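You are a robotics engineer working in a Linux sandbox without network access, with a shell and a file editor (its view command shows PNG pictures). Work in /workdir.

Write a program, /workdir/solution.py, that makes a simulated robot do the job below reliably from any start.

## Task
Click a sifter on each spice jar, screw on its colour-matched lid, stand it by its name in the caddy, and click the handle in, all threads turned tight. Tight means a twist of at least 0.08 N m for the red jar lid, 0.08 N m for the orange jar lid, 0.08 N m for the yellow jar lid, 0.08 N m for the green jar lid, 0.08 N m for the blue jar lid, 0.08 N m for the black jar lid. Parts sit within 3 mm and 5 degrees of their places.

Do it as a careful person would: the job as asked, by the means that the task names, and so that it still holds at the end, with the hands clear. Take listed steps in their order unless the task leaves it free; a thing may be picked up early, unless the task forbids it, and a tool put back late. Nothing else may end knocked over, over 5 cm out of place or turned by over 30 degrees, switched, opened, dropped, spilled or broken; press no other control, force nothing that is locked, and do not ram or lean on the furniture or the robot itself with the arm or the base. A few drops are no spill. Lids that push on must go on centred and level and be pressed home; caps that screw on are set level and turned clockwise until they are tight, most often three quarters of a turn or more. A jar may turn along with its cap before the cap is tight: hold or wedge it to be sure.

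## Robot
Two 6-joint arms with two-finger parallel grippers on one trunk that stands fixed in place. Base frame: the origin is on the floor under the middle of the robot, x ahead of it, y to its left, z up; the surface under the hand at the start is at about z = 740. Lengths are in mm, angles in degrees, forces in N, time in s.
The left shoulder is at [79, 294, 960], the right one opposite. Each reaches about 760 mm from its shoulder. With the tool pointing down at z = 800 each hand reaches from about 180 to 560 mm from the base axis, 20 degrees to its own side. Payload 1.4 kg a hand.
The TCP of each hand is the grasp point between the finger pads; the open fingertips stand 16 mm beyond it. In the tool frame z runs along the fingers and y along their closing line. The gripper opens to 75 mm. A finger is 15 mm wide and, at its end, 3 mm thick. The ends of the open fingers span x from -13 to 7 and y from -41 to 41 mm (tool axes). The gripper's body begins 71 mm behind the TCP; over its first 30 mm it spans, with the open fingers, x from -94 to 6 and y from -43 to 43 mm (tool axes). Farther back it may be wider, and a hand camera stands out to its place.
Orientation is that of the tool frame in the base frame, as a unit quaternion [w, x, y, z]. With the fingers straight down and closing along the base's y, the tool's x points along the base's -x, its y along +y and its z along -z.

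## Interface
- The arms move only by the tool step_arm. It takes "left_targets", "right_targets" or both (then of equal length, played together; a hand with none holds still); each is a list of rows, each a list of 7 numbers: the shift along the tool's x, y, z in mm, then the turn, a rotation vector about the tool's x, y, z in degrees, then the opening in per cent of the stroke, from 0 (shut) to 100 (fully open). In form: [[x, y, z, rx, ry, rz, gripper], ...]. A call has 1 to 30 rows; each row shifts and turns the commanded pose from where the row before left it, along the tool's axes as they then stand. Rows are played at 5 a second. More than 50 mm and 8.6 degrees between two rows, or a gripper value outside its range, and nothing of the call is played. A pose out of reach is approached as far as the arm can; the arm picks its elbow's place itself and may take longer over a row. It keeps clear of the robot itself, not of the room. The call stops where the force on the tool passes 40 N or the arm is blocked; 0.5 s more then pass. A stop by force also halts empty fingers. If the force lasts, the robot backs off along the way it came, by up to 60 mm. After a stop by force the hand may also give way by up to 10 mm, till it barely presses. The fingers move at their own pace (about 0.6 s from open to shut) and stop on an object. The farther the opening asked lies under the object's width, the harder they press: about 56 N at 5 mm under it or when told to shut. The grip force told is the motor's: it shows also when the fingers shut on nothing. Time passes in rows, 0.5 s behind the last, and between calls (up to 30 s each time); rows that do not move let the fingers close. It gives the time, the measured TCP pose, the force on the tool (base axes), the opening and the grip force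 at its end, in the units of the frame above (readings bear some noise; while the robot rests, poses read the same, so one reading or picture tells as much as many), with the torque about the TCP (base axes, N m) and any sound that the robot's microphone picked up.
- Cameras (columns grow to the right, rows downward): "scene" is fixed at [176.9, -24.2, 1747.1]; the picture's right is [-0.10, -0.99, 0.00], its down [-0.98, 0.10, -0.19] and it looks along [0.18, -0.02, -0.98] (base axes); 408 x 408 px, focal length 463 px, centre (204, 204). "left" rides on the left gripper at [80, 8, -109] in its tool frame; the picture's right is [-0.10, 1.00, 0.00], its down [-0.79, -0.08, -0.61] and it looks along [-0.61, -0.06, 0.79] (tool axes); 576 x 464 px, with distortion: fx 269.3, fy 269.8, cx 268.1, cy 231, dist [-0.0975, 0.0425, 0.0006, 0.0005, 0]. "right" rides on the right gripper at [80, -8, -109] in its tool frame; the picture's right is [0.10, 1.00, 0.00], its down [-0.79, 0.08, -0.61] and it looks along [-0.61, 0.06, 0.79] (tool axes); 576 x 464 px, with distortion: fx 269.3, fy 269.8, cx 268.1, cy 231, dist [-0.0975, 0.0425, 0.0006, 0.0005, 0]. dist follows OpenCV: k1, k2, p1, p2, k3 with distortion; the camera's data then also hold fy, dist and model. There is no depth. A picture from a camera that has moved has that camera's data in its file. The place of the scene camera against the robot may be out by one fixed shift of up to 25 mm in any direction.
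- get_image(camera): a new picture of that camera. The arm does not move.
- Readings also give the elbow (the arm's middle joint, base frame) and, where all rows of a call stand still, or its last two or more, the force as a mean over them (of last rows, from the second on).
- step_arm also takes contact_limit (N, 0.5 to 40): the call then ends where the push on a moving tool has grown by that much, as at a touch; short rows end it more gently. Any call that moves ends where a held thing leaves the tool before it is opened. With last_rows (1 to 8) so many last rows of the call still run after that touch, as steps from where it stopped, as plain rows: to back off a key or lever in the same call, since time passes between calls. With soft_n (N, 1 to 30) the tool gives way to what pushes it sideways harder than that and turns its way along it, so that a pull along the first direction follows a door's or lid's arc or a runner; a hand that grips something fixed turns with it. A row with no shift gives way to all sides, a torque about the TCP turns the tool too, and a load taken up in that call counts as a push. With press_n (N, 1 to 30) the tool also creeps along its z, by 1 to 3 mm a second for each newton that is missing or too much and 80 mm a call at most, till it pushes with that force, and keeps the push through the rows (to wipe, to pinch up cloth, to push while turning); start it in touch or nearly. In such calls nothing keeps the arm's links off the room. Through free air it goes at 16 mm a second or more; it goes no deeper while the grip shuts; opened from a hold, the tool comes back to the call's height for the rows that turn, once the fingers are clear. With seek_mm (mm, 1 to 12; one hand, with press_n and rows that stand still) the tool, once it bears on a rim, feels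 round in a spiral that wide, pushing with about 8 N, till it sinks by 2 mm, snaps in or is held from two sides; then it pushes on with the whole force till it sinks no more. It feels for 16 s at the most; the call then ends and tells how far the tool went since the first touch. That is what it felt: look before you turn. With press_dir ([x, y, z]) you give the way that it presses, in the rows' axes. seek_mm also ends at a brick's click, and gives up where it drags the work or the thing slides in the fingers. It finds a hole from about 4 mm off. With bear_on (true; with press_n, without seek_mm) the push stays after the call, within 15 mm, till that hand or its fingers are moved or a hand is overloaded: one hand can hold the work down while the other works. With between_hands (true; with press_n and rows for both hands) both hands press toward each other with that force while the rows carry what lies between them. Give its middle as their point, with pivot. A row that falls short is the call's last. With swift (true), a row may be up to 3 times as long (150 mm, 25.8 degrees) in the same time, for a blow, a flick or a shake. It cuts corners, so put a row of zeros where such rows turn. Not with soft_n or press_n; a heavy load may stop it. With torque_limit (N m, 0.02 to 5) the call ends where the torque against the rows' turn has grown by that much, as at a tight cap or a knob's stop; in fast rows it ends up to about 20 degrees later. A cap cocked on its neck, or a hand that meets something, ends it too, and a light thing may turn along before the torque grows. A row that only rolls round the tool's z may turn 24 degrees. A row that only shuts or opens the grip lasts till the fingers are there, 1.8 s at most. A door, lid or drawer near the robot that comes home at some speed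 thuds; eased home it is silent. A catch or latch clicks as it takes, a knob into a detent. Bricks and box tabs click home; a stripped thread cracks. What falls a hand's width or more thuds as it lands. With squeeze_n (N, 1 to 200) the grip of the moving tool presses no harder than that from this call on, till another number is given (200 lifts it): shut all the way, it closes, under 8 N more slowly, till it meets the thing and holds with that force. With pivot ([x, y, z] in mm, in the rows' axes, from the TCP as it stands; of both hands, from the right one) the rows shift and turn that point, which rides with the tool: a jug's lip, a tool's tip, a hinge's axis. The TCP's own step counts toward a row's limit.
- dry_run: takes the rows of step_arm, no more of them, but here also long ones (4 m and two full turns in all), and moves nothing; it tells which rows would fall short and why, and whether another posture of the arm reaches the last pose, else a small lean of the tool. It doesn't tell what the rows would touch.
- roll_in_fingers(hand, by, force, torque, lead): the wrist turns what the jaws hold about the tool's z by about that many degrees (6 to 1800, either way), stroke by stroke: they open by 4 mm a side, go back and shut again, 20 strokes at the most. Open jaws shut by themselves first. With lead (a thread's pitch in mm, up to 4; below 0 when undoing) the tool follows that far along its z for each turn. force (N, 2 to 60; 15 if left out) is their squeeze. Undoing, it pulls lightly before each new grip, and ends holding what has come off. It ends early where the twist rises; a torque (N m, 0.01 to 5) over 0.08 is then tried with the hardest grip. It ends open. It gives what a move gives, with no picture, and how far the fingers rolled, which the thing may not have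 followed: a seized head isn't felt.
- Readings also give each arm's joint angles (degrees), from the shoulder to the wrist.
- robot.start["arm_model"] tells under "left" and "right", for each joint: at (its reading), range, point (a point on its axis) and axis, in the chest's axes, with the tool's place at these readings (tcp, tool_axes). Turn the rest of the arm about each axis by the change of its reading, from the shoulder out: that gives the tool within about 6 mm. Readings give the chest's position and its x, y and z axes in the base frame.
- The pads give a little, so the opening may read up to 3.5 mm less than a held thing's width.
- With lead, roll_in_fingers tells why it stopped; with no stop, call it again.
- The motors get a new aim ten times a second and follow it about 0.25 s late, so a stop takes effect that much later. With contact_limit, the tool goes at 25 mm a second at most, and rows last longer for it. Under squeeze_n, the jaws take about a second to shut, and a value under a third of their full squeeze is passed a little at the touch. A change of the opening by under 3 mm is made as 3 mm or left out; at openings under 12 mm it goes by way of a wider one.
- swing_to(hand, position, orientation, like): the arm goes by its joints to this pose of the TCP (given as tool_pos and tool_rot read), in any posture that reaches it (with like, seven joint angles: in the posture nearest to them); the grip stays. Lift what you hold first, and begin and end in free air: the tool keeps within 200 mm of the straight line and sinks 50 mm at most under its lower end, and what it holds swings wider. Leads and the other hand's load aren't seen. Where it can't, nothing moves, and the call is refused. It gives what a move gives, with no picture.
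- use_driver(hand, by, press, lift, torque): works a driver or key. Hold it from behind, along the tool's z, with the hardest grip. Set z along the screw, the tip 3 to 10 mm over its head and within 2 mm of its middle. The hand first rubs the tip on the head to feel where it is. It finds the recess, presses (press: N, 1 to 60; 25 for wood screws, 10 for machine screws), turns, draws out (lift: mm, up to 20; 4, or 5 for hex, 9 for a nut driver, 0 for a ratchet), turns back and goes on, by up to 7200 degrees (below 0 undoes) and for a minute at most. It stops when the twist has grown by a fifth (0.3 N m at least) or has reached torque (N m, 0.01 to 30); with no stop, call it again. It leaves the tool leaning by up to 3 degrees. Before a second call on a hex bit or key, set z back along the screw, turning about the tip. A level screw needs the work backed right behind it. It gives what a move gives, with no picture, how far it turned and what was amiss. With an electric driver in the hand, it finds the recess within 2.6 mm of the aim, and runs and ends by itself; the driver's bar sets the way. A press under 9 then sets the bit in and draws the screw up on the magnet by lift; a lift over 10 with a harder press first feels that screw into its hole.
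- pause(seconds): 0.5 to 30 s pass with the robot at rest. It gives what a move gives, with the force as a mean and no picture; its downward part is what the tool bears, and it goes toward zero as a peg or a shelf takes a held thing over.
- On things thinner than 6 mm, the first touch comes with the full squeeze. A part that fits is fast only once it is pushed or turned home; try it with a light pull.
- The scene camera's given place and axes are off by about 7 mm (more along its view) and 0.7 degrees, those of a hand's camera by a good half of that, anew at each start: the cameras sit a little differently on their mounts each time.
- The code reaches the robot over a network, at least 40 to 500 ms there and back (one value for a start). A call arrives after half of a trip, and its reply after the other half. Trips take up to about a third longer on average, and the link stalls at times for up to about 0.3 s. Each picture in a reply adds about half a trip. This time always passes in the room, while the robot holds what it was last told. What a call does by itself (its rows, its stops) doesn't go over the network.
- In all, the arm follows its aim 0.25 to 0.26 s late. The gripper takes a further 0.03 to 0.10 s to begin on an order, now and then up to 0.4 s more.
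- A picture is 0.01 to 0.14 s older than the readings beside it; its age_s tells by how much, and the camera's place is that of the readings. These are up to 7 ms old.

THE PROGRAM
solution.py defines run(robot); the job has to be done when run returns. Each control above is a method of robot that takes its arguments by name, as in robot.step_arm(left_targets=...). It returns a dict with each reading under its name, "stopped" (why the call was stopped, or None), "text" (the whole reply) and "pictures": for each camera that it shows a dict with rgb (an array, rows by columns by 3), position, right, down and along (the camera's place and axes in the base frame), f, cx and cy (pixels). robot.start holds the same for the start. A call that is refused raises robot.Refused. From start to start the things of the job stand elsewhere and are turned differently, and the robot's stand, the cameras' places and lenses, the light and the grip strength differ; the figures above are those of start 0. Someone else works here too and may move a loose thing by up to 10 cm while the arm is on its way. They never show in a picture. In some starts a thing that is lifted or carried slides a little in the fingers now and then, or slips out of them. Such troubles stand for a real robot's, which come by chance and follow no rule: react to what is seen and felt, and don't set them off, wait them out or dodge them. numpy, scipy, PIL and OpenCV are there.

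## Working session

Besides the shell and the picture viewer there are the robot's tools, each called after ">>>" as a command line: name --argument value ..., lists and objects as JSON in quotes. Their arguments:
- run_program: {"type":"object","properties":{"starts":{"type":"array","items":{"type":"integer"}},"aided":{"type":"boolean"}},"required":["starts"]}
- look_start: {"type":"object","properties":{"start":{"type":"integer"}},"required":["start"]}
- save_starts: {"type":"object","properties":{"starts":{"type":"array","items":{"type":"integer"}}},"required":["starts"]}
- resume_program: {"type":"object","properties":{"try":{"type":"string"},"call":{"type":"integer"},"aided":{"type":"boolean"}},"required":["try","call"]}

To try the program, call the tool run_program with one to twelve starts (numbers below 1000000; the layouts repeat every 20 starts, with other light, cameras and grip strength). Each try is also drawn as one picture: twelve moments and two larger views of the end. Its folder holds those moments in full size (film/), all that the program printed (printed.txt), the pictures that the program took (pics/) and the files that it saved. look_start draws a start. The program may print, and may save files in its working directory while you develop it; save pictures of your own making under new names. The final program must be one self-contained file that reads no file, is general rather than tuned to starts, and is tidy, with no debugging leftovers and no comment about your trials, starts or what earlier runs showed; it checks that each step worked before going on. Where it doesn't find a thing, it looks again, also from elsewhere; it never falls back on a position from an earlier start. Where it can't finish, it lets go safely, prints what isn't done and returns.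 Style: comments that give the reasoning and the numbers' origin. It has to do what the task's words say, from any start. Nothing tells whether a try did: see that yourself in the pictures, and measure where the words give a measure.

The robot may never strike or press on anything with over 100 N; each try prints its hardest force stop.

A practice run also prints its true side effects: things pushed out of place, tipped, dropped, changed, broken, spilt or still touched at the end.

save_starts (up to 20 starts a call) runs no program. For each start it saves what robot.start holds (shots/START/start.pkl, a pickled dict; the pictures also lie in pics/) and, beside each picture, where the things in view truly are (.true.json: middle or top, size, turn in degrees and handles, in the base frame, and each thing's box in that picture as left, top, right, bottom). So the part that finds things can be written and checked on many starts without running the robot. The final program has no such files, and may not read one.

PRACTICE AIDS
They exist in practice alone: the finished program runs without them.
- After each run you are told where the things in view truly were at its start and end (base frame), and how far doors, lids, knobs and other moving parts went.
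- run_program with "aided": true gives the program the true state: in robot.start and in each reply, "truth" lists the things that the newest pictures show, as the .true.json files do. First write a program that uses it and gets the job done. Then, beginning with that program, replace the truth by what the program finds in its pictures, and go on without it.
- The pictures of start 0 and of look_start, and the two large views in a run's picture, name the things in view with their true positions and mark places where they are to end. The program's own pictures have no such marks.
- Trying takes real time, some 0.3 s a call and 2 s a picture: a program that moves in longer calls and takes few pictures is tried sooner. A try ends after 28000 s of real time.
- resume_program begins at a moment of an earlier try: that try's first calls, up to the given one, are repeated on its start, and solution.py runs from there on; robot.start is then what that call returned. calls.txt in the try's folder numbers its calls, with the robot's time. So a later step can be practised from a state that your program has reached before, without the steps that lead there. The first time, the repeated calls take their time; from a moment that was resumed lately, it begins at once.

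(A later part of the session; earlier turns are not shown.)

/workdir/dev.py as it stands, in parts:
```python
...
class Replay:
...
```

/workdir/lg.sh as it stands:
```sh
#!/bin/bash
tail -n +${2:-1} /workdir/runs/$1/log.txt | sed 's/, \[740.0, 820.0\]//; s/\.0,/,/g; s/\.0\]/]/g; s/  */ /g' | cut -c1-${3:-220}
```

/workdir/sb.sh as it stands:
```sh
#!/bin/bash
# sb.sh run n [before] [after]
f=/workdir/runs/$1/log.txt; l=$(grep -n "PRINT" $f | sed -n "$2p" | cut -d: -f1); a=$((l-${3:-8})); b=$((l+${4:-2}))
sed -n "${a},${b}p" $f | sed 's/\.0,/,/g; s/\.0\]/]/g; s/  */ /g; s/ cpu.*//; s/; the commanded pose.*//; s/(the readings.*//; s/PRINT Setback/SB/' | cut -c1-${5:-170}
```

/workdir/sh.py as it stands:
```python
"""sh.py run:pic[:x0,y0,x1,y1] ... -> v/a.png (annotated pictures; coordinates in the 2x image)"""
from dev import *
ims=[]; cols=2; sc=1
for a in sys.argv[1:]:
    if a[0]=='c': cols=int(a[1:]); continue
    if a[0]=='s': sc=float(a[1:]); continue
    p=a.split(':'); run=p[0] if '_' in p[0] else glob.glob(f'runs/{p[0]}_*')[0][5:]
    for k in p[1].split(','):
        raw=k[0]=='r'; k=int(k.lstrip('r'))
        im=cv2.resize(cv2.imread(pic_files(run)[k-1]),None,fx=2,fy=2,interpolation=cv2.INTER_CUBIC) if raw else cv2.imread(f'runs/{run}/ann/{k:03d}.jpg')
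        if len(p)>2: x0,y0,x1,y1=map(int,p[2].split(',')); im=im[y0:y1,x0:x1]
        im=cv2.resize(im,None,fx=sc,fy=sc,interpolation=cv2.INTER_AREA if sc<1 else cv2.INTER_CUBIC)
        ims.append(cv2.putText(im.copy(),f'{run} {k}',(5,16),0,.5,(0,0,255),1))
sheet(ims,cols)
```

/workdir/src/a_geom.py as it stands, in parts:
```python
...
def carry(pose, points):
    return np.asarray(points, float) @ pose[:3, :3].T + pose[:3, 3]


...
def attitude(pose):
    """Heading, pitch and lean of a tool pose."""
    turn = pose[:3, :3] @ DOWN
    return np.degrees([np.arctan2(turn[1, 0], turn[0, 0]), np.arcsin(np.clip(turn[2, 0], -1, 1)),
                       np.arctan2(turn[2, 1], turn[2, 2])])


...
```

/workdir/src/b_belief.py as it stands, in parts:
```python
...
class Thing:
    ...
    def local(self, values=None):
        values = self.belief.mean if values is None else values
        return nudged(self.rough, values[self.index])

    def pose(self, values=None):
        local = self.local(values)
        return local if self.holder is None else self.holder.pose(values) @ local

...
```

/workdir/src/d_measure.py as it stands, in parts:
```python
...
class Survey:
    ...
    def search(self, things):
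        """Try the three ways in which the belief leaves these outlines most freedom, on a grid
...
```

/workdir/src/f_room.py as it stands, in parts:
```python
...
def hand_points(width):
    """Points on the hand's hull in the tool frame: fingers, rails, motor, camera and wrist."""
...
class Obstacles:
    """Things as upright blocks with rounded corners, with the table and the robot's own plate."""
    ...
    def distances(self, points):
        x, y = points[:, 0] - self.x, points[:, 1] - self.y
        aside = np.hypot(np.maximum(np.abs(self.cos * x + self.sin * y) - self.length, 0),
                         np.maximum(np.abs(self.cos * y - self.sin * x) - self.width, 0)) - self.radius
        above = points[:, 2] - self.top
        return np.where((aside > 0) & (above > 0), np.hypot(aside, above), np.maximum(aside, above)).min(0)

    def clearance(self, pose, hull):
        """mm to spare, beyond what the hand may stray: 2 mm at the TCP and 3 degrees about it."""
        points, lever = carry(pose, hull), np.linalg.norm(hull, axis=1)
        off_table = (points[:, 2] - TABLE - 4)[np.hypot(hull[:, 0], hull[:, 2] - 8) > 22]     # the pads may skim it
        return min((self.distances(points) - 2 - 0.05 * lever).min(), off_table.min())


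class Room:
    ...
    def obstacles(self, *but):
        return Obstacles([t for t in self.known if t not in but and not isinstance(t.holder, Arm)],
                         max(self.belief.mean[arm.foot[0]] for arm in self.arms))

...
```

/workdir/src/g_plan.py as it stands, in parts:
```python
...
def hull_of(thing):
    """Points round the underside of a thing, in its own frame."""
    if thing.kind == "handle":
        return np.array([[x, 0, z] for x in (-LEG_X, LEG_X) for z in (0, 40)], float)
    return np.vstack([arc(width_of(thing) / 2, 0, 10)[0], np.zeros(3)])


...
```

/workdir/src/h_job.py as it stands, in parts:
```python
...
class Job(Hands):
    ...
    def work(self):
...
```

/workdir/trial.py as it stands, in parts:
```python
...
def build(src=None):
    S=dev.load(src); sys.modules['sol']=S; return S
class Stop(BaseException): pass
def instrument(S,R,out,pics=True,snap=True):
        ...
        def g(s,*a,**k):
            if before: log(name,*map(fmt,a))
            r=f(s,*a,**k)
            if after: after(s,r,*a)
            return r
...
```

```bash
cd /workdir; python3 sh.py c3 s0.55 020_start67:15,16,17,19 020_start63:20; ./sb.sh 020_start63 2 12 14 170; grep -n "PRINT" runs/020_start67/log.txt | cut -c1-100 | head -5
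```

```text
[95|207] insert R red jar 80.0 73.0
[97|213] pic 29 right n=6 sup=0.97 dhand [ 0.1 0.4 -0.1] held 0.96 d[-0.2 0.1 -0.2 0. 0.4 0. ]
[99|215] pic 30 right n=6 sup=0.94 dhand [-0. -0.1 -0. ] held 0.93 d[ 0.2 0. -0.2 -0. 0.6 -0. ]
[100|216] settled [-0.3 0.4 -0.6] rot [0. 0.4 0.1]
[102|220] bear F=4 miss [ 0.1 0. -0.2] z=72.6 hd=-21 ft [-0.8 -0.1 4. ] tq=-0.010 w=36.1 
[102|220] press_home R [ 359.9 -419.1 830.8] (22,27,32)
[103|222] bear F=0 miss [-0. 0.3 -1. ] z=71.3 hd=-22 ft [ 0.9 -0.6 -0.9] tq=0.000 w=36.1 snap
[106|225] pic 31 right n=5 sup=0.93 dhand [-0.2 0.2 -0.2]
[106|225] --- next (plan 0.8s)
[106|225] click_sifter sifter orange jar R -12 -2.1 -3.9
[106|225] pick R sifter -12 -2.1
[108|232] pic 32 right n=1 sup=0.00 dhand [-0.1 -0.6 -0.3] MISSED sifter
[108|232] SB: the sifter isn't to be seen in its place.
[108|232] overview
[110|239] pic 33 scene n=19 sup=0.93
[110|239] --- next (plan 0.8s)
[110|239] click_sifter sifter orange jar R -12 -2.1 -3.9
[110|239] pick R sifter -12 -2.1
[112|247] pic 34 right n=1 sup=0.00 dhand [ 0.2 -0.5 -0.2] MISSED sifter
[112|247] SB: the sifter isn't to be seen in its place.
[112|247] overview
[114|254] pic 35 scene n=19 sup=0.93
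[114|254] --- next (plan 0.8s)
[114|254] click_sifter sifter orange jar R -12 -2.1 -3.9
[114|254] pick R sifter -12 -2.1
[117|263] pic 36 right n=1 sup=0.00 dhand [ 0.1 -0.6 -0.3] MISSED sifter
[117|263] SB: the sifter isn't to be seen in its place.
31:[44|109] PRINT Setback: the right arm stopped short: stopped in row 17 (right hand): the force on
41:[58|139] PRINT The green jar can't be found.
129:[195|440] PRINT Setback: the sifter doesn't lie in the fingers as it should.
135:[202|455] PRINT Setback: the sifter has been moved.
140:[204|463] PRINT Setback: the sifter isn't to be seen in its place.
```

View /workdir/v/a.png

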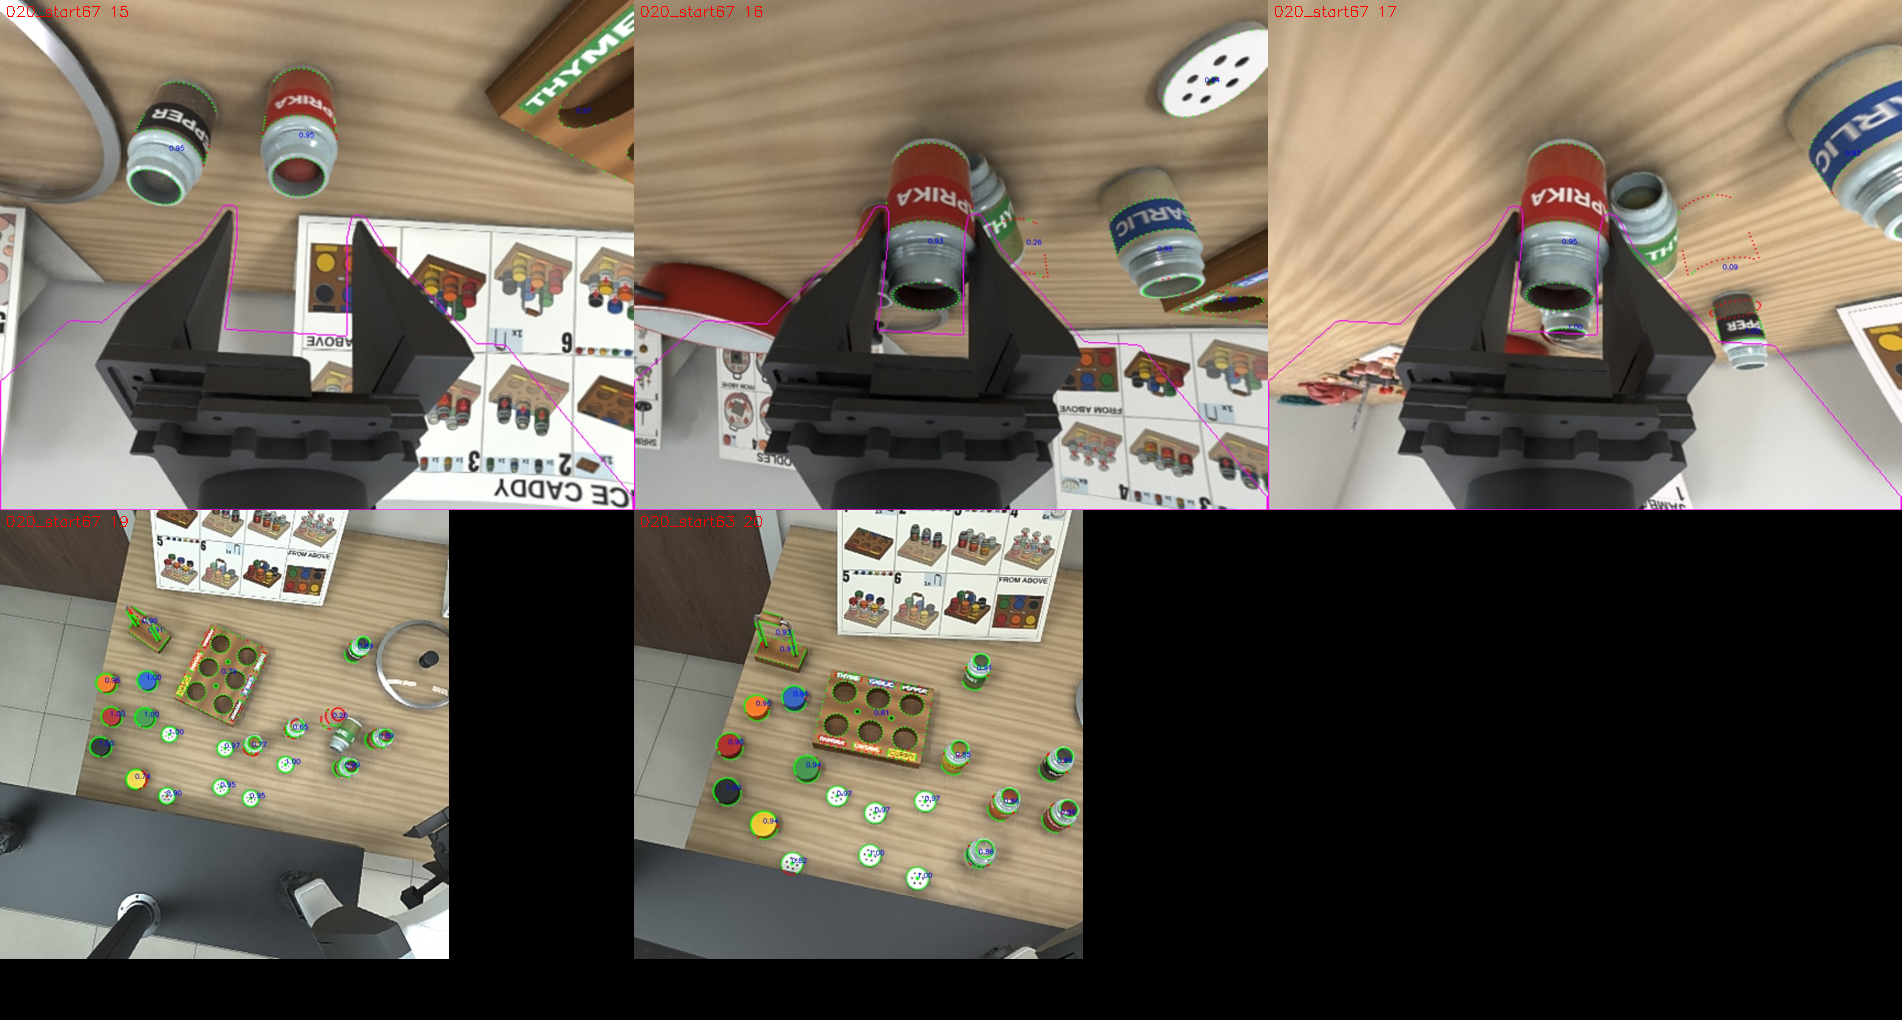

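```bash
cd /workdir; cat rv.py; cat cl.py; python3 sh.py c3 s0.55 020_start63:32,33 020_start67:13,14; grep -n "pic" runs/020_start67/log.txt | sed -n 48,56p | cut -c1-150
```

```text
"""replay a run with its own source; returns the job and all surveys"""
from dev import *
import trial, copy
def replay(run,mode=None,src=None,stop=10**9,log=os.devnull,on=None):
    S=trial.build(src or open(f'/workdir/runs/{run}/src.py').read()); R=Replay(run,stop); out=[]
    trial.instrument(S,R,open(log,'w'),pics=False,snap=False)
    st=S.Room.study
    def study(s,sv):
        r=st(s,sv); out.append((sv,{t:t.pose() for t in s.known}))
        if on: on(S,s,sv,R)
        return r
    S.Room.study=study; j=S.Job(R)
    try: (mode or (lambda j:j.work()))(j)
    except End: pass
    return S,j,out
def handle_mode(j):
    S=sys.modules['sol']; j.get_bearings(); t=j.caddy.pose()@S.frame(S.UP*S.HANDLE_FLOOR)
    o=[(mm,a,g,tt) for a in j.arms for mm,g,tt in j.handle_grasps(a,t)]
    try: j.fit_handle(*max(o,key=lambda o:o[0])[1:])
    except Exception: pass
def state_at(run,n,mode=None):
    S,j,out=replay(run,mode,stop=n+1)
    for o in [j,*j.arms]: o.robot=None
    os.makedirs(f'/workdir/runs/{run}/state',exist_ok=True); pickle.dump(j,open(f'/workdir/runs/{run}/state/{n}.pkl','wb'))
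import sys
from dev import *
STD=('clock','tool_pos','tool_rot','ft_force','mean force','torque:','grip_','joint angles','elbow:','chest','joints allow','taken')
def extra(r): return ' | '.join(l for l in r.get('text','').split('\n') if not (any(k in l[:32] for k in STD)))+r.get('refused','')
if __name__=='__main__':
    C=calls(sys.argv[1]); a,b=(int(sys.argv[2]),int(sys.argv[3])) if len(sys.argv)>2 else (0,10**9)
    for i,(n,kw,r) in enumerate(C):
        if not a<=i<=b: continue
        e=extra(r); h='left' if 'left_targets' in kw or kw.get('hand')=='left' else 'right'
        if len(sys.argv)>2 and 'clock' in r: print(i,n[:5],h[0],len(kw.get(h+'_targets',[])),{k:v for k,v in kw.items() if 'targets' not in k and k!='hand'},r['clock'],r[h+'_tool_pos'],'F',r[h+'_ft_force'],'T',r[h+'_torque'],'w',r[h+'_grip_width'],e)
        elif e: print(i,n,h,e)
74:[114|294]   pic 46 left n=7 sup=1.00 dhand [ 0.1 -0.9  0. ] cpu 0.4
77:[114|294] pick R black jar 28 -8.1
78:[117|304]   pic 47 right n=1 sup=0.95 dhand [0.2 0.2 0.2] cpu 0.2
82:[124|316]   pic 48 right n=3 sup=0.97 dhand [-0.3  0.1 -0.2] held 0.98 d[ 0.5 -0.  -0.1  0.1  0.2 -0. ] cpu 0.4
83:[128|323]   pic 49 right n=3 sup=0.96 dhand [-0.3  0.6 -0.2] cpu 0.3
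86:[128|323] pick R sifter -12 62.3
87:[130|330]   pic 50 right n=3 sup=1.00 dhand [ 0.7  0.2 -0.2] cpu 0.3
91:[137|344]   pic 51 right n=5 sup=0.95 dhand [ 0.7  0.1 -0.1] held 0.81 d[ 0. -0. -0.  0. -0.  0.] cpu 0.4
92:[139|347]   pic 52 right n=4 sup=0.93 dhand [ 0.6 -0.3 -0.1] held 0.74 d[ 0.2 -0.  -0.2 -0.   0.1 -0. ] cpu 0.4
```

View /workdir/v/a.png

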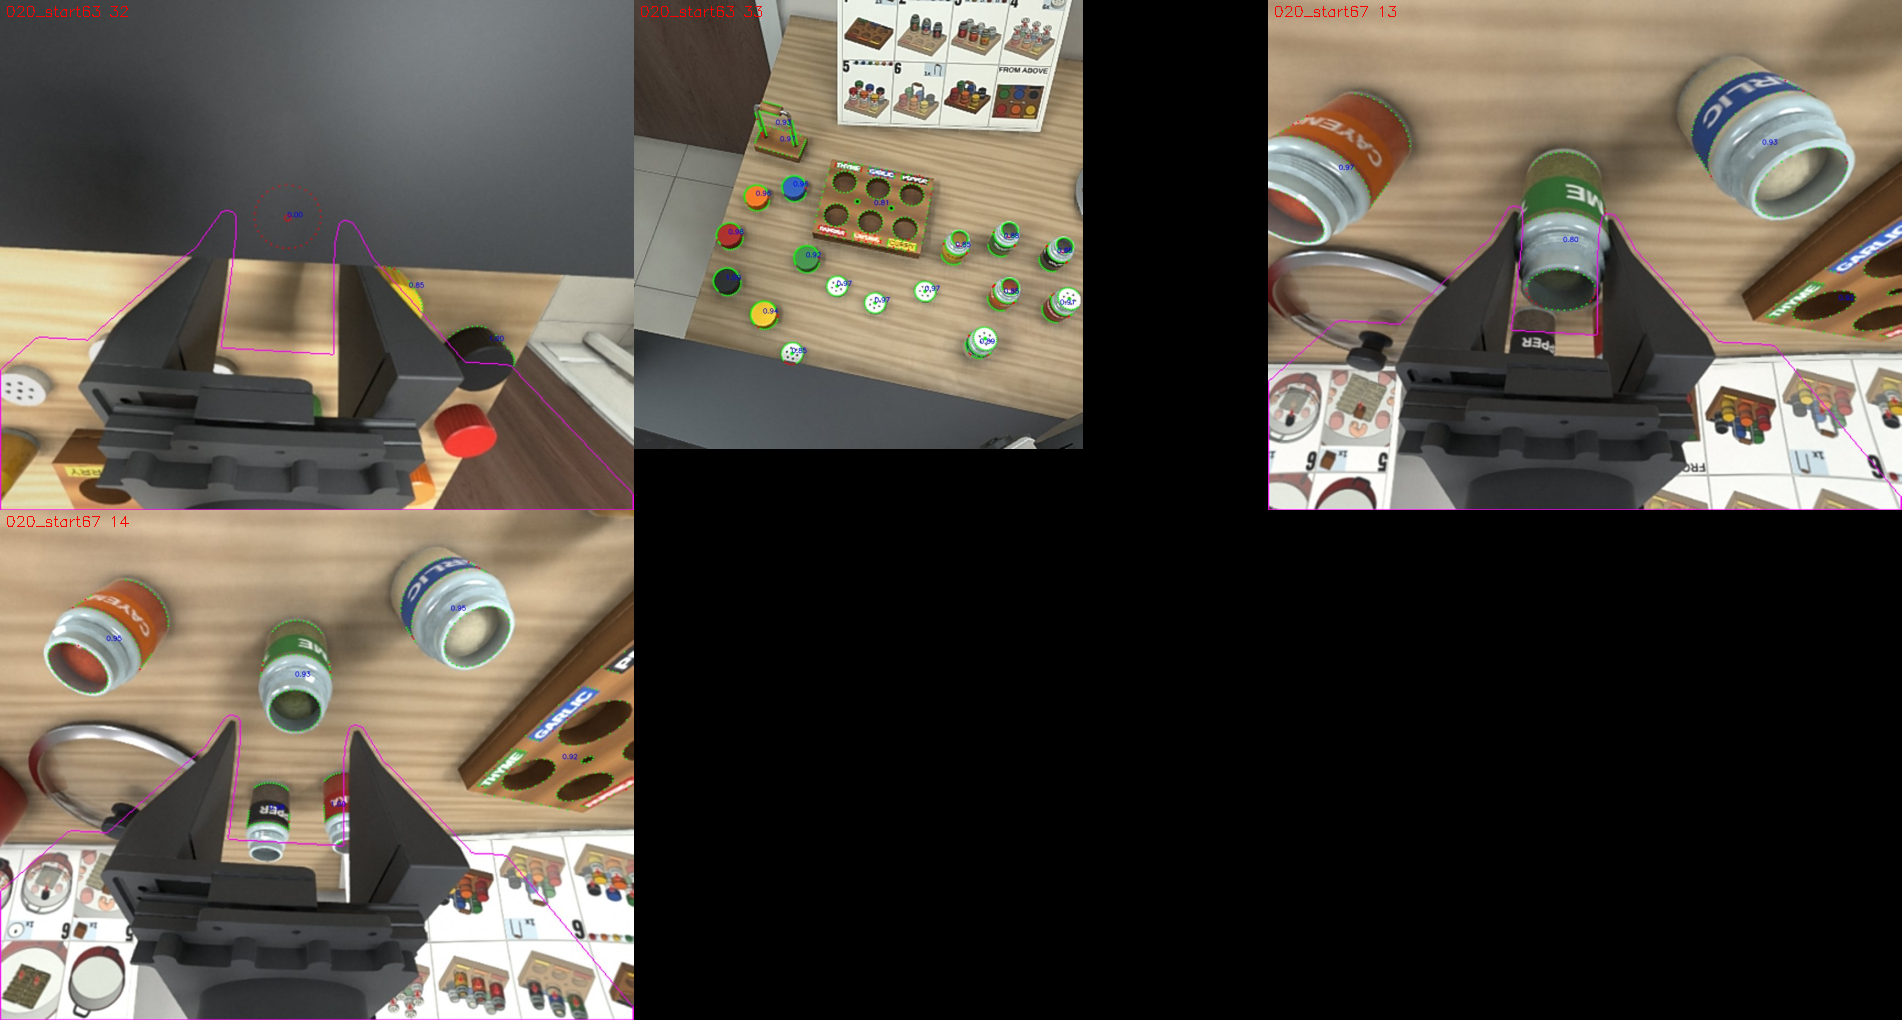

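```bash
cd /workdir; cat > t7.py <<'E'
from rv import *
def on(S,s,sv,R): pass
src=open('runs/020_start67/src.py').read()
S=trial.build(src); R=Replay('020_start67',44); trial.instrument(S,R,open(os.devnull,'w'),pics=False,snap=False)
rt=S.Job.route
def route(s,arm,goal):
    p=rt(s,arm,goal)
    if R.n>=36:
        hull=S.hand_points(max(arm.width,arm.opening*.75))
        nh=len(hull)
        if arm.held: hull=np.vstack([hull,S.carry(arm.held.local(),S.hull_of(arm.held))])
        ob=s.obstacles(); g=[j for j in s.jars if j.colour=='green'][0]; og=S.Obstacles([g],-500)
        print('route at',R.n,'green',g.at,'start',arm.pose()[:3,3])
        for q in p: 
            d=og.distances(S.carry(q,hull)); print('  ',q[:3,3],S.attitude(q),'%.0f'%ob.clearance(q,hull),'green %.0f'%d.min(),hull[d.argmin()])
    return p
S.Job.route=route
try: S.Job(R).work()
except End: pass
E
OMP_NUM_THREADS=1 python3 t7.py | tail -42; python3 cl.py 020_start67 36 45 | cut -c1-200
```

```text
route at 36 green [ 455.14 -347.07  740.  ] start [ 451.67 -346.6   856.33]
   [ 451.67 -346.6   860.17] [-6.91  8.83 -0.16] 22 green 26 [ 5.5 33.5 16. ]
   [ 451.67 -346.6   864.  ] [-6.91  8.83 -0.16] 26 green 29 [ 5.5 33.5 16. ]
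   [ 459.59 -345.13  864.  ] [-6.57  9.39 -0.15] 25 green 29 [  5.5 -33.5  16. ]
   [ 481.76 -340.52  864.  ] [-5.59 10.93 -0.13] 26 green 29 [  5.5 -33.5  16. ]
   [ 513.71 -332.58  864.  ] [-4.19 13.17 -0.1 ] 40 green 44 [  5.5 -33.5  16. ]
   [ 548.98 -321.99  864.  ] [-2.62 15.66 -0.06] 40 green 74 [  5.5 -33.5  16. ]
   [ 580.53 -310.85  864.  ] [-1.22 17.9  -0.03] 28 green 105 [  5.5 -34.7  10. ]
   [ 602.21 -302.26  864.  ] [-0.25 19.45 -0.01] 25 green 108 [ 102.  -22. -104.]
   [ 609.91 -299.02  864.  ] [ 0.1 20.   0. ] 25 green 107 [ 102.  -22. -104.]
   [ 609.91 -299.02  861.59] [ 0.1 20.   0. ] 23 green 105 [ 102.  -22. -104.]
   [ 609.91 -299.02  859.18] [ 0.1 20.   0. ] 21 green 103 [ 102.  -22. -104.]
route at 41 green [ 455.18 -347.07  740.  ] start [ 609.49 -298.72  794.71]
   [ 609.49 -298.72  801.27] [ 0.03 20.11 -0.12] 3 green 45 [ 102.  -22. -104.]
   [ 609.49 -298.72  819.21] [ 0.03 20.11 -0.12] 20 green 63 [ 102.  -22. -104.]
   [ 609.49 -298.72  843.71] [ 0.03 20.11 -0.12] 33 green 87 [ 102.  -22. -104.]
   [ 609.49 -298.72  868.21] [ 0.03 20.11 -0.12] 34 green 111 [ 102.  -22. -104.]
   [ 609.49 -298.72  886.14] [ 0.03 21.61 -0.11] 35 green 121 [35.57 -6.8  45.23]
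   [ 609.49 -298.72  892.71] [ 0.03 21.61 -0.11] 37 green 122 [35.57 -6.8  45.23]
   [ 606.31 -300.69  892.71] [-0.17 20.11 -0.11] 37 green 117 [35.57 -6.8  45.23]
   [ 596.89 -306.36  892.71] [-0.78 20.11 -0.11] 34 green 107 [35.57 -6.8  45.23]
   [ 581.61 -315.07  892.71] [-1.75 20.11 -0.1 ] 33 green 90 [35.57 -6.8  45.23]
   [ 561.08 -325.85  892.71] [-3.04 20.11 -0.09] 39 green 68 [35.57 -6.8  45.23]
   [ 536.22 -337.54  892.71] [-4.58 20.11 -0.08] 39 green 44 [35.57 -6.8  45.23]
   [ 508.23 -349.01  892.71] [-6.3  20.11 -0.07] 17 green 22 [35.57 -6.8  45.23]
   [ 478.5  -359.29  892.71] [-8.12 20.11 -0.06] 13 green 18 [27.39 18.79 48.23]
   [ 448.6  -367.73  892.71] [-9.93 20.11 -0.05] 13 green 18 [14.64 23.   52.9 ]
   [ 420.12 -374.05  892.71] [-11.65  20.12  -0.03] 13 green 18 [ 2.   18.42 57.53]
   [ 394.57 -378.31  892.71] [-13.19  20.12  -0.02] 22 green 27 [ 2.   18.42 57.53]
   [ 373.27 -380.85  892.71] [-14.48  20.12  -0.01] 39 green 44 [ 2.   18.42 57.53]
   [ 357.28 -382.16  892.71] [-15.45  20.12  -0.01] 52 green 59 [ 2.   18.42 57.53]
   [ 347.38 -382.7   892.71] [-16.06  20.12  -0.  ] 57 green 68 [ 2.   18.42 57.53]
   [ 344.03 -382.84  892.71] [-16.26  20.12  -0.  ] 59 green 71 [ 2.   18.42 57.53]
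   [ 344.03 -382.84  885.07] [-16.26  20.12  -0.  ] 57 green 70 [ 2.   18.42 57.53]
   [ 344.03 -382.84  865.07] [-16.26  20.12  -0.  ] 56 green 69 [ 2.   18.42 57.53]
   [ 344.03 -382.84  840.34] [-16.26  20.12  -0.  ] 42 green 68 [-24.    28.55  -3.  ]
   [ 344.03 -382.84  820.34] [-16.26  20.12  -0.  ] 22 green 60 [-40.    34.05 -20.  ]
   [ 344.03 -382.84  812.71] [-16.26  20.12  -0.  ] 14 green 56 [-40.    34.05 -20.  ]
37 step_ r 11 {} 92.4 [602.2, -304.3, 860.0] F [5.3, -0.8, -0.1] T [0.02, 0.03, 0.0] w 62.1 
39 step_ r 11 {} 95.9 [597.6, -304.0, 793.7] F [-2.6, 0.4, 0.7] T [0.01, 0.01, 0.04] w 62.1 
40 step_ r 1 {'squeeze_n': 40} 97.5 [597.6, -303.9, 791.9] F [1.8, 0.3, 1.2] T [0.03, 0.0, 0.02] w 44.2 
41 step_ r 2 {} 98.6 [597.5, -303.8, 791.8] F [0.3, -1.0, 2.0] T [0.02, 0.07, -0.03] w 44.1 
42 step_ r 25 {} 104.4 [330.4, -393.8, 823.3] F [-5.5, -0.5, 14.1] T [0.09, -0.04, 0.03] w 44.2 
44 step_ r 17 {} 109.3 [330.4, -391.6, 791.6] F [-0.5, 0.8, 1.7] T [0.04, -0.02, 0.0] w 44.3 stops so far: 1, the hardest at 40 N | stopped in row 17 (right hand): the force on the tool passed its lim
45 step_ r 10 {} 113.0 [330.4, -387.8, 808.6] F [-1.7, 0.0, -1.2] T [0.05, -0.03, 0.05] w 44.3 stops so far: 1, the hardest at 40 N
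```

```bash
cd /workdir; python3 - <<'E'
import re,glob,numpy as np
for f in sorted(glob.glob('runs/020_*/log.txt'))+sorted(glob.glob('runs/016_*/log.txt')):
    L=open(f).read().split('\n'); last=''
    for i,l in enumerate(L):
        if re.search(r'\] (pick|set_down|insert|fit_handle)',l): last=l[:50]
        m=re.search(r'MOVED (.*?)( MISSED| new| cpu)',l)
        if m:
            for x in m[1].split(';'):
                v=np.array(re.search(r'\[(.*)\]',x)[1].split(),float)
                if np.linalg.norm(v)>12: print(f[5:16],l[:26],x,'| last:',last)
E
```

```text
020_start62 [55|124]   pic 19 scene n= sifter[43.6 29.  -0. ] | last: [51|111] pick R sifter 0 61.8
020_start63 [59|137]   pic 20 scene n= black jar[ 15.5 -69.8   0. ] | last: [54|126] set_down R [ 264. -396.  740.] -75.2
020_start64 [768|1475]   pic 124 left  black jar[  1.  -44.7   0. ] | last: [766|1471] insert L  caddy 30.0 8.0
020_start64 [776|1492]   pic 127 scene black jar[-1.8 43.1 -0. ] | last: [768|1475] set_down L [504. 120. 740.] -2.1
020_start64 [1155|2167]   pic 191 righ orange jar[10.1  9.   0. ] | last: [1149|2156] set_down R [312. -60. 740.] 43.6
020_start64 [1447|2644]   pic 249 righ yellow jar[ 4.5 12.2  0. ] | last: [1441|2634] set_down R [ 312. -120.  740.] 65.5
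020_start64 [1487|2706]   pic 261 scen yellow jar[ 10.8 -11.1  -0. ] | last: [1477|2686] set_down R [ 432. -240.  740.] -40.8
020_start64 [1522|2768]   pic 269 left stand[ 14.7 -10.4  -0. ] | last: [1517|2762] insert L  stand 22.0 4.0
020_start65 [627|1188]   pic 98 right  red jar[-1.4 15.5  0. ] | last: [625|1184] pick R red jar 20 44.4
020_start66 [51|110]   pic 18 scene n= orange jar[-55.1 -27.    0. ] | last: [43|96] set_down R [ 444. -432.  740.] -19.0
020_start67 [202|455]   pic 67 right n sifter[  8.6 -10.6  -0. ] | last: [195|440] set_down R [ 564. -336.  740.] -54.1
020_start68 [352|748]   pic 65 left n= red lid[-79.9 -18.8  -0. ] | last: [350|743] pick L red lid 0 -24.9
020_start68 [626|1316]   pic 108 scene blue jar[-16.3 -12.5   0. ] | last: [616|1295] set_down R [396.  12. 740.] 42.9
020_start68 [638|1345]   pic 110 scene blue jar[-63.8  32.1   0. ] | last: [633|1332] insert L  caddy 30.0 8.0
020_start69 [353|638]   pic 68 left n= green jar[-15.    5.3   0. ] | last: [289|507] insert L  green jar 81.3 67.0
020_start70 [842|1876]   pic 168 scene blue jar[-11.9 -14.3   0. ] | last: [832|1855] set_down R [432.  96. 740.] 46.8
020_start71 [50|120]   pic 18 right n= green jar[  5.6 -75.4  -0. ] | last: [48|114] pick R green jar 20 22.1
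016_start13 [16|40]   pic 7 right n=17 green jar[11.9 -2.8 -0. ] | last: 
016_start13 [16|40]   pic 7 right n=17 blue jar[12.2 -3.3  0. ] | last: 
016_start13 [16|40]   pic 7 right n=17 black jar[12.1 -3.1  0. ] | last: 
016_start13 [16|40]   pic 7 right n=17 red jar[12.1 -2.8 -0. ] | last: 
016_start13 [16|40]   pic 7 right n=17 orange jar[12.2 -3.5  0. ] | last: 
016_start13 [16|40]   pic 7 right n=17 yellow jar[11.9 -3.3 -0. ] | last: 
016_start13 [16|40]   pic 7 right n=17 sifter[11.7 -3.3 -0. ] | last: 
016_start13 [16|40]   pic 7 right n=17 sifter[11.7 -3.6 -0. ] | last: 
```

```bash
cd /workdir; ./sb.sh 020_start67 3 6 14 190; python3 sh.py c2 s1 020_start67:r19:380,250,760,560 020_start67:r1:380,250,760,560; ls runs/020_start67/film
```

```text
[185|429] pic 61 right n=4 sup=0.86 dhand [-0.1 0.5 -0.2] held 0.88 d[-0.1 -0. 0.2 -0. 1.7 0. ]
[189|435] settled [-1. -0.5 -0.3] rot [-0.1 0.1 0.2]
[191|439] bear F=4 miss [ 4.1 -1.7 5.5] z=78.6 hd=-9 ft [-0.5 0.4 5.4] tq=-0.040 w=36.5 
[193|440] pic 62 right n=4 sup=0.86 dhand [ 0. 0.6 -0.1] held 0.42 d[-0.2 -0. -0.1 0. -0.7 -0. ]
[194|440] pic 63 right n=4 sup=0.84 dhand [-0. -0. -0.] held 0.46 d[ 0.3 -0. -0.4 -0. 0.2 0. ]
[195|440] pic 64 right n=4 sup=0.86 dhand [0. 0. 0.] held 0.48 d[ 9. -0.1 -2.8 -0.1 2.5 0.1]
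[195|440] SB: the sifter doesn't lie in the fingers as it should.
[195|440] put_back R
[195|440] set_down R [ 564. -336. 740.] -54.1
[197|448] pic 65 right n=1 sup=0.42 dhand [-0.2 -0.4 0.2] held 0.42 d[ 1.5 0.1 -2.4 -0. 0.6 0. ]
[198|448] pic 66 right n=1 sup=0.50 dhand [-0. 0. -0.] held 0.50 d[-1.7 0. -3.8 0. 2. -0. ]
[202|455] pic 67 right n=1 sup=1.00 dhand [-0.1 0.1 -0.2] MOVED sifter[ 8.6 -10.6 -0. ]
[202|455] SB: the sifter has been moved.
[202|455] --- next (plan 0.7s)
[202|455] click_sifter sifter yellow jar R -12 4.5 23.0
[202|455] pick R sifter -12 4.5
[204|463] pic 68 right n=2 sup=0.37 dhand [ 0.6 -0.3 -0. ] MISSED sifter
[204|463] SB: the sifter isn't to be seen in its place.
[204|463] overview
[206|470] pic 69 scene n=18 sup=0.94
[206|470] --- next (plan 0.7s)
00_0s.png
01_46s.png
02_97s.png
03_180s.png
04_283s.png
05_438s.png
06_549s.png
07_612s.png
08_674s.png
09_753s.png
10_815s.png
11_877s.png
```

View /workdir/v/a.png

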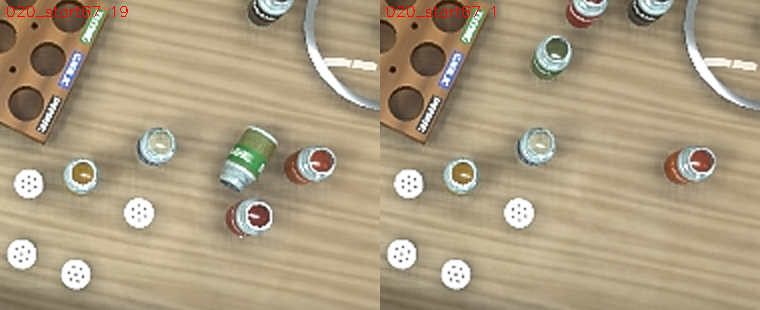

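```bash
cd /workdir; for s in 61 62 64 68 70; do echo == $s; grep "PRINT" runs/020_start$s/log.txt | sed 's/PRINT Setback: //; s/the //g' | cut -c1-75 | awk '{print NR": "$0}' | tail -n +$([ $s = 62 ] && echo 12 || echo 1) | head -30; done
```

```text
== 61
1: [632|1429] green jar doesn't lie in fingers as it should.
2: [638|1441] green jar isn't to be seen in its place.
3: [692|1563] caddy isn't to be seen in its place.
4: [694|1570] stand isn't to be seen in its place.
5: [731|1652] PRINT The job is done.
== 62
12: [313|596] yellow jar isn't to be seen in its place.
13: [319|615] yellow jar isn't to be seen in its place.
14: [325|633] yellow jar isn't to be seen in its place.
15: [331|652] yellow jar isn't to be seen in its place.
16: [567|1103] black jar isn't to be seen in its place.
17: [744|1455] right arm stopped short: out of reach.
18: [766|1499] left arm stopped short: out of reach.
19: [861|1678] yellow jar keeps landing on rim of caddy.
20: [885|1724] left arm stopped short: out of reach.
21: [981|1908] PRINT The job is done.
== 64
1: [153|291] sifter didn't click on orange jar.
2: [642|1237] green jar keeps landing on rim of caddy.
3: [743|1425] blue jar keeps landing on rim of caddy.
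4: [756|1450] fingers shut to 0 mm on blue jar.
5: [768|1475] caddy isn't to be seen in its place.
6: [911|1740] black jar keeps landing on rim of caddy.
7: [990|1879] black jar keeps landing on rim of caddy.
8: [1017|1922] black jar doesn't lie in fingers as it should.
9: [1023|1934] black jar isn't to be seen in its place.
10: [1149|2156] orange jar keeps landing on rim of caddy.
11: [1155|2167] orange jar has been moved.
12: [1193|2223] orange jar doesn't lie in fingers as it should.
13: [1200|2233] orange jar isn't to be seen in its place.
14: [1271|2352] orange jar keeps landing on rim of caddy.
15: [1278|2368] orange jar isn't to be seen in its place.
16: [1346|2484] orange jar keeps landing on rim of caddy.
17: [1441|2634] yellow jar doesn't lie in fingers as it should.
18: [1447|2644] yellow jar has been moved.
19: [1477|2686] yellow jar doesn't lie in fingers as it should.
20: [1485|2702] yellow jar isn't to be seen in its place.
21: [1517|2762] left arm stopped short: stopped in row 13 (left hand): force on
22: [1522|2768] stand has been moved.
23: [1524|2770] out of left arm's reach.
24: [1526|2771] stand isn't to be seen in its place.
25: [1528|2773] out of left arm's reach.
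26: [1529|2775] left arm stopped short: stopped in row 2 (left hand): force on 
27: [1530|2776] left arm stopped short: stopped in row 2 (left hand): force on 
28: [1531|2778] left arm stopped short: stopped in row 4 (left hand): force on 
29: [1534|2779] out of left arm's reach.
30: [1546|2802] stand isn't to be seen in its place.
== 68
1: [32|83] right arm stopped short: stopped in row 6 (right hand): held thing 
2: [352|748] red lid has been moved.
3: [616|1295] blue jar doesn't lie in fingers as it should.
4: [624|1310] blue jar isn't to be seen in its place.
5: [634|1336] left arm stopped short: stopped in row 11 (left hand): held thin
6: [819|1700] red jar keeps landing on rim of caddy.
7: [870|1806] PRINT The job is done.
== 70
1: [482|1087] fingers shut to 0 mm on red lid.
2: [486|1091] red jar isn't to be seen in its place.
3: [494|1115] PRINT The red jar can't be found.
4: [686|1564] black jar keeps landing on rim of caddy.
5: [723|1629] black jar doesn't lie in fingers as it should.
6: [730|1644] black jar isn't to be seen in its place.
7: [832|1855] blue jar keeps landing on rim of caddy.
8: [840|1869] blue jar isn't to be seen in its place.
9: [974|2148] orange jar doesn't lie in fingers as it should.
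10: [981|2162] orange jar isn't to be seen in its place.
11: [992|2191] left arm stopped short: stopped in row 15 (left hand): held thin
12: [1002|2218] PRINT The orange jar can't be found.
13: [1004|2224] PRINT Not done: red jar lacks its tight lid, place in caddy; or
```

```bash
cd /workdir; ./sb.sh 020_start64 2 34 1 130; ./sb.sh 020_start61 1 8 0 150; ./sb.sh 020_start68 3 14 0 150
```

```text
[567|1100] bear F=0 miss [-0.8 1.5 1.2] z=39.1 hd=29 ft [ 2.2 -0.1 -0.8] tq=0.040 w=43.9 
[570|1103] pic 93 right n=4 sup=0.95 dhand [-0.1 -0.4 -0.2]
[570|1103] --- next (plan 0.1s)
[570|1103] stand_in_well green jar R 20 -25.1 34.8
[570|1103] pick R green jar 20 -25.1
[572|1107] pic 94 right n=6 sup=0.98 dhand [ 0.2 0.7 -0.1]
[573|1110] settled [-0.9 -0.4 0.2] rot [0.3 0.5 0.4]
[575|1112] clasped w=44.9 local [22.9 -0. 78. ]
[575|1112] insert R caddy 30.0 8.0
[578|1120] pic 95 right n=1 sup=0.90 dhand [-0.2 0.2 -0.9] held 0.90 d[ 0.2 -0.1 -0.5 0. -0. -0. ]
[580|1121] pic 96 right n=1 sup=0.94 dhand [0.1 0.3 0.2] held 0.94 d[ 0.2 0. -0.2 -0. 0.1 0. ]
[584|1130] settled [-5.3 2.2 -2.2] rot [ 0.6 -0.1 0.1]
[586|1135] bear F=4 miss [-4. 4.3 21.8] z=29.7 hd=35 ft [-2.2 -2.6 8.2] tq=0.010 w=44.9 
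[588|1136] pic 97 right n=1 sup=0.94 dhand [ 0.6 -0.3 0.2] held 0.94 d[ 1.4 0.1 -0.6 -0. 1. 0. ]
[592|1143] settled [-3.7 3.2 -1.6] rot [0.2 0.2 0.2]
[594|1148] bear F=4 miss [-1.6 5.7 22.5] z=30.4 hd=35 ft [ 3.1 -0.5 12.6] tq=0.060 w=44.9 
[596|1150] pic 98 right n=1 sup=0.92 dhand [ 0.5 -0.4 -0.3] held 0.92 d[ 1.8 0. -0.7 -0. 1.3 0. ]
[600|1157] settled [-4.1 3.3 -1.2] rot [0.3 0.2 0.1]
[602|1162] bear F=4 miss [-1.5 4.6 22. ] z=30.0 hd=35 ft [-3.6 -2.7 7.3] tq=0.010 w=44.9 
[604|1164] pic 99 right n=1 sup=0.88 dhand [ 0.2 0.1 -0. ] held 0.88 d[ 2. 0.1 -1. -0. 1.5 0. ]
[608|1171] settled [-4.5 1.8 -1.5] rot [0.1 0.5 0.1]
[610|1177] bear F=4 miss [-2.5 5. 22. ] z=29.8 hd=35 ft [-6.6 -4.6 7.3] tq=0.010 w=44.9 
[612|1178] pic 100 right n=1 sup=0.89 dhand [0. 0.4 0. ] held 0.89 d[ 1.3 0. -0.7 -0. 1.1 0. ]
[616|1186] settled [-3.6 3. -1.2] rot [ 0.1 0.4 -0.2]
[618|1191] bear F=4 miss [-3.4 5.5 22.4] z=30.3 hd=35 ft [ 0. -1.3 10.4] tq=-0.010 w=44.9 
[620|1192] pic 101 right n=1 sup=0.93 dhand [ 0.5 -0.2 0.2] held 0.93 d[ 1.5 0. -0.8 -0. 1.2 0. ]
[624|1200] settled [-5.2 4.7 1.8] rot [-0.3 0.4 0. ]
[626|1206] bear F=4 miss [-4.2 4.9 22.2] z=30.2 hd=35 ft [-1.9 -1.8 9.2] tq=0.010 w=44.9 
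[628|1208] pic 102 right n=1 sup=0.93 dhand [-0.2 0.5 0.3] held 0.93 d[ 0.9 0.1 -0.5 -0. 0.8 0. ]
[632|1216] settled [-3.9 3.7 -1.1] rot [-0.2 0. -0.3]
[634|1221] bear F=4 miss [-3.1 7.6 22.2] z=30.2 hd=35 ft [-0.2 -0.2 10.4] tq=-0.010 w=44.9 
[636|1223] pic 103 right n=1 sup=0.93 dhand [0.1 0.2 0. ] held 0.93 d[ 0.8 0. -0.4 -0. 0.6 0. ]
[640|1231] settled [-6.6 6. 0.7] rot [-0.6 0.6 -0.1]
[642|1237] bear F=4 miss [-6.4 6.1 22.2] z=30.1 hd=35 ft [-4.3 -2.5 8. ] tq=0.020 w=44.9 
[642|1237] SB: the green jar keeps landing on the rim of the caddy.
[642|1237] put_back R
[617|1401] insert R caddy 30.0 8.0
[620|1410] pic 107 right n=4 sup=0.88 dhand [-0.5 0.8 0.1] held 0.84 d[-0. -0.1 -0.4 0. -0.1 -0. ]
[622|1413] pic 108 right n=4 sup=0.84 dhand [ 0.4 -0.1 0. ] held 0.85 d[-0. 0. -0. -0. -0. 0.]
[626|1421] settled [-3.6 0.7 -2.1] rot [ 0.6 -0.2 0.2]
[628|1427] bear F=4 miss [ 7. 6. 20.8] z=28.8 hd=21 ft [0.6 0.1 7.2] tq=0.020 w=44.4 
[630|1429] pic 109 right n=4 sup=0.78 dhand [ 1.2 -1.4 0.1] held 0.15 d[-0. -0. 0. -0. 0. 0.]
[631|1429] pic 110 right n=4 sup=0.80 dhand [ 0. -0. 0.] held 0.16 d[ 0. -0. -0. -0. 0. 0.]
[632|1429] pic 111 right n=4 sup=0.78 dhand [-0. 0. 0.] held 0.11 d[ 0. -0. -0. -0. 0. 0.]
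[632|1429] SB: the green jar doesn't lie in the fingers as it should.
[591|1250] settled [ 0.6 -0.6 0.1] rot [ 0.1 -0.4 0.3]
[593|1253] clasped w=44.3 local [34.8 -0. 72.9]
[593|1253] insert R caddy 30.0 8.0
[595|1259] pic 97 right n=4 sup=0.90 dhand [0.2 0.5 0.1] held 0.90 d[-0.8 0.3 -0.1 -0.1 -0.3 0.1]
[597|1262] pic 98 right n=4 sup=0.88 dhand [-0.1 0.6 0.1] held 0.89 d[ 0.1 0.1 -0.2 -0. 0.1 0. ]
[601|1270] settled [-5.9 -1.4 -2.7] rot [-0.2 -0.5 0.2]
[603|1276] bear F=4 miss [ 6.3 2.7 20.5] z=28.5 hd=15 ft [-0.5 -0.6 6.9] tq=0.060 w=44.3 
[605|1277] pic 99 right n=4 sup=0.88 dhand [ 0.3 -0.2 -0.1] held 0.45 d[ 1.3 -0.1 -1.5 0. 1.5 -0. ]
[606|1277] pic 100 right n=4 sup=0.86 dhand [ 0. 0. -0.] held 0.56 d[ 7.4 -0.2 -3.7 -0. 5.7 0. ]
[610|1288] settled [-3. -1.5 -3.1] rot [ 0.4 -0.4 0.2]
[612|1293] bear F=4 miss [12.7 3.7 18.9] z=27.7 hd=15 ft [-1. -2.1 6.8] tq=0.030 w=44.3 
[614|1295] pic 101 right n=4 sup=0.86 dhand [-0.1 0. -0.7] held 0.12 d[-0. 0. 0. 0. -0. -0.]
[615|1295] pic 102 right n=4 sup=0.85 dhand [-0. 0. 0.] held 0.11 d[ 0. -0. -0. -0. 0. 0.]
[616|1295] pic 103 right n=4 sup=0.84 dhand [ 0. -0. 0.] held 0.44 d[ 1.6 -0.8 1.4 -0.4 0.3 0.3]
[616|1295] SB: the blue jar doesn't lie in the fingers as it should.
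```

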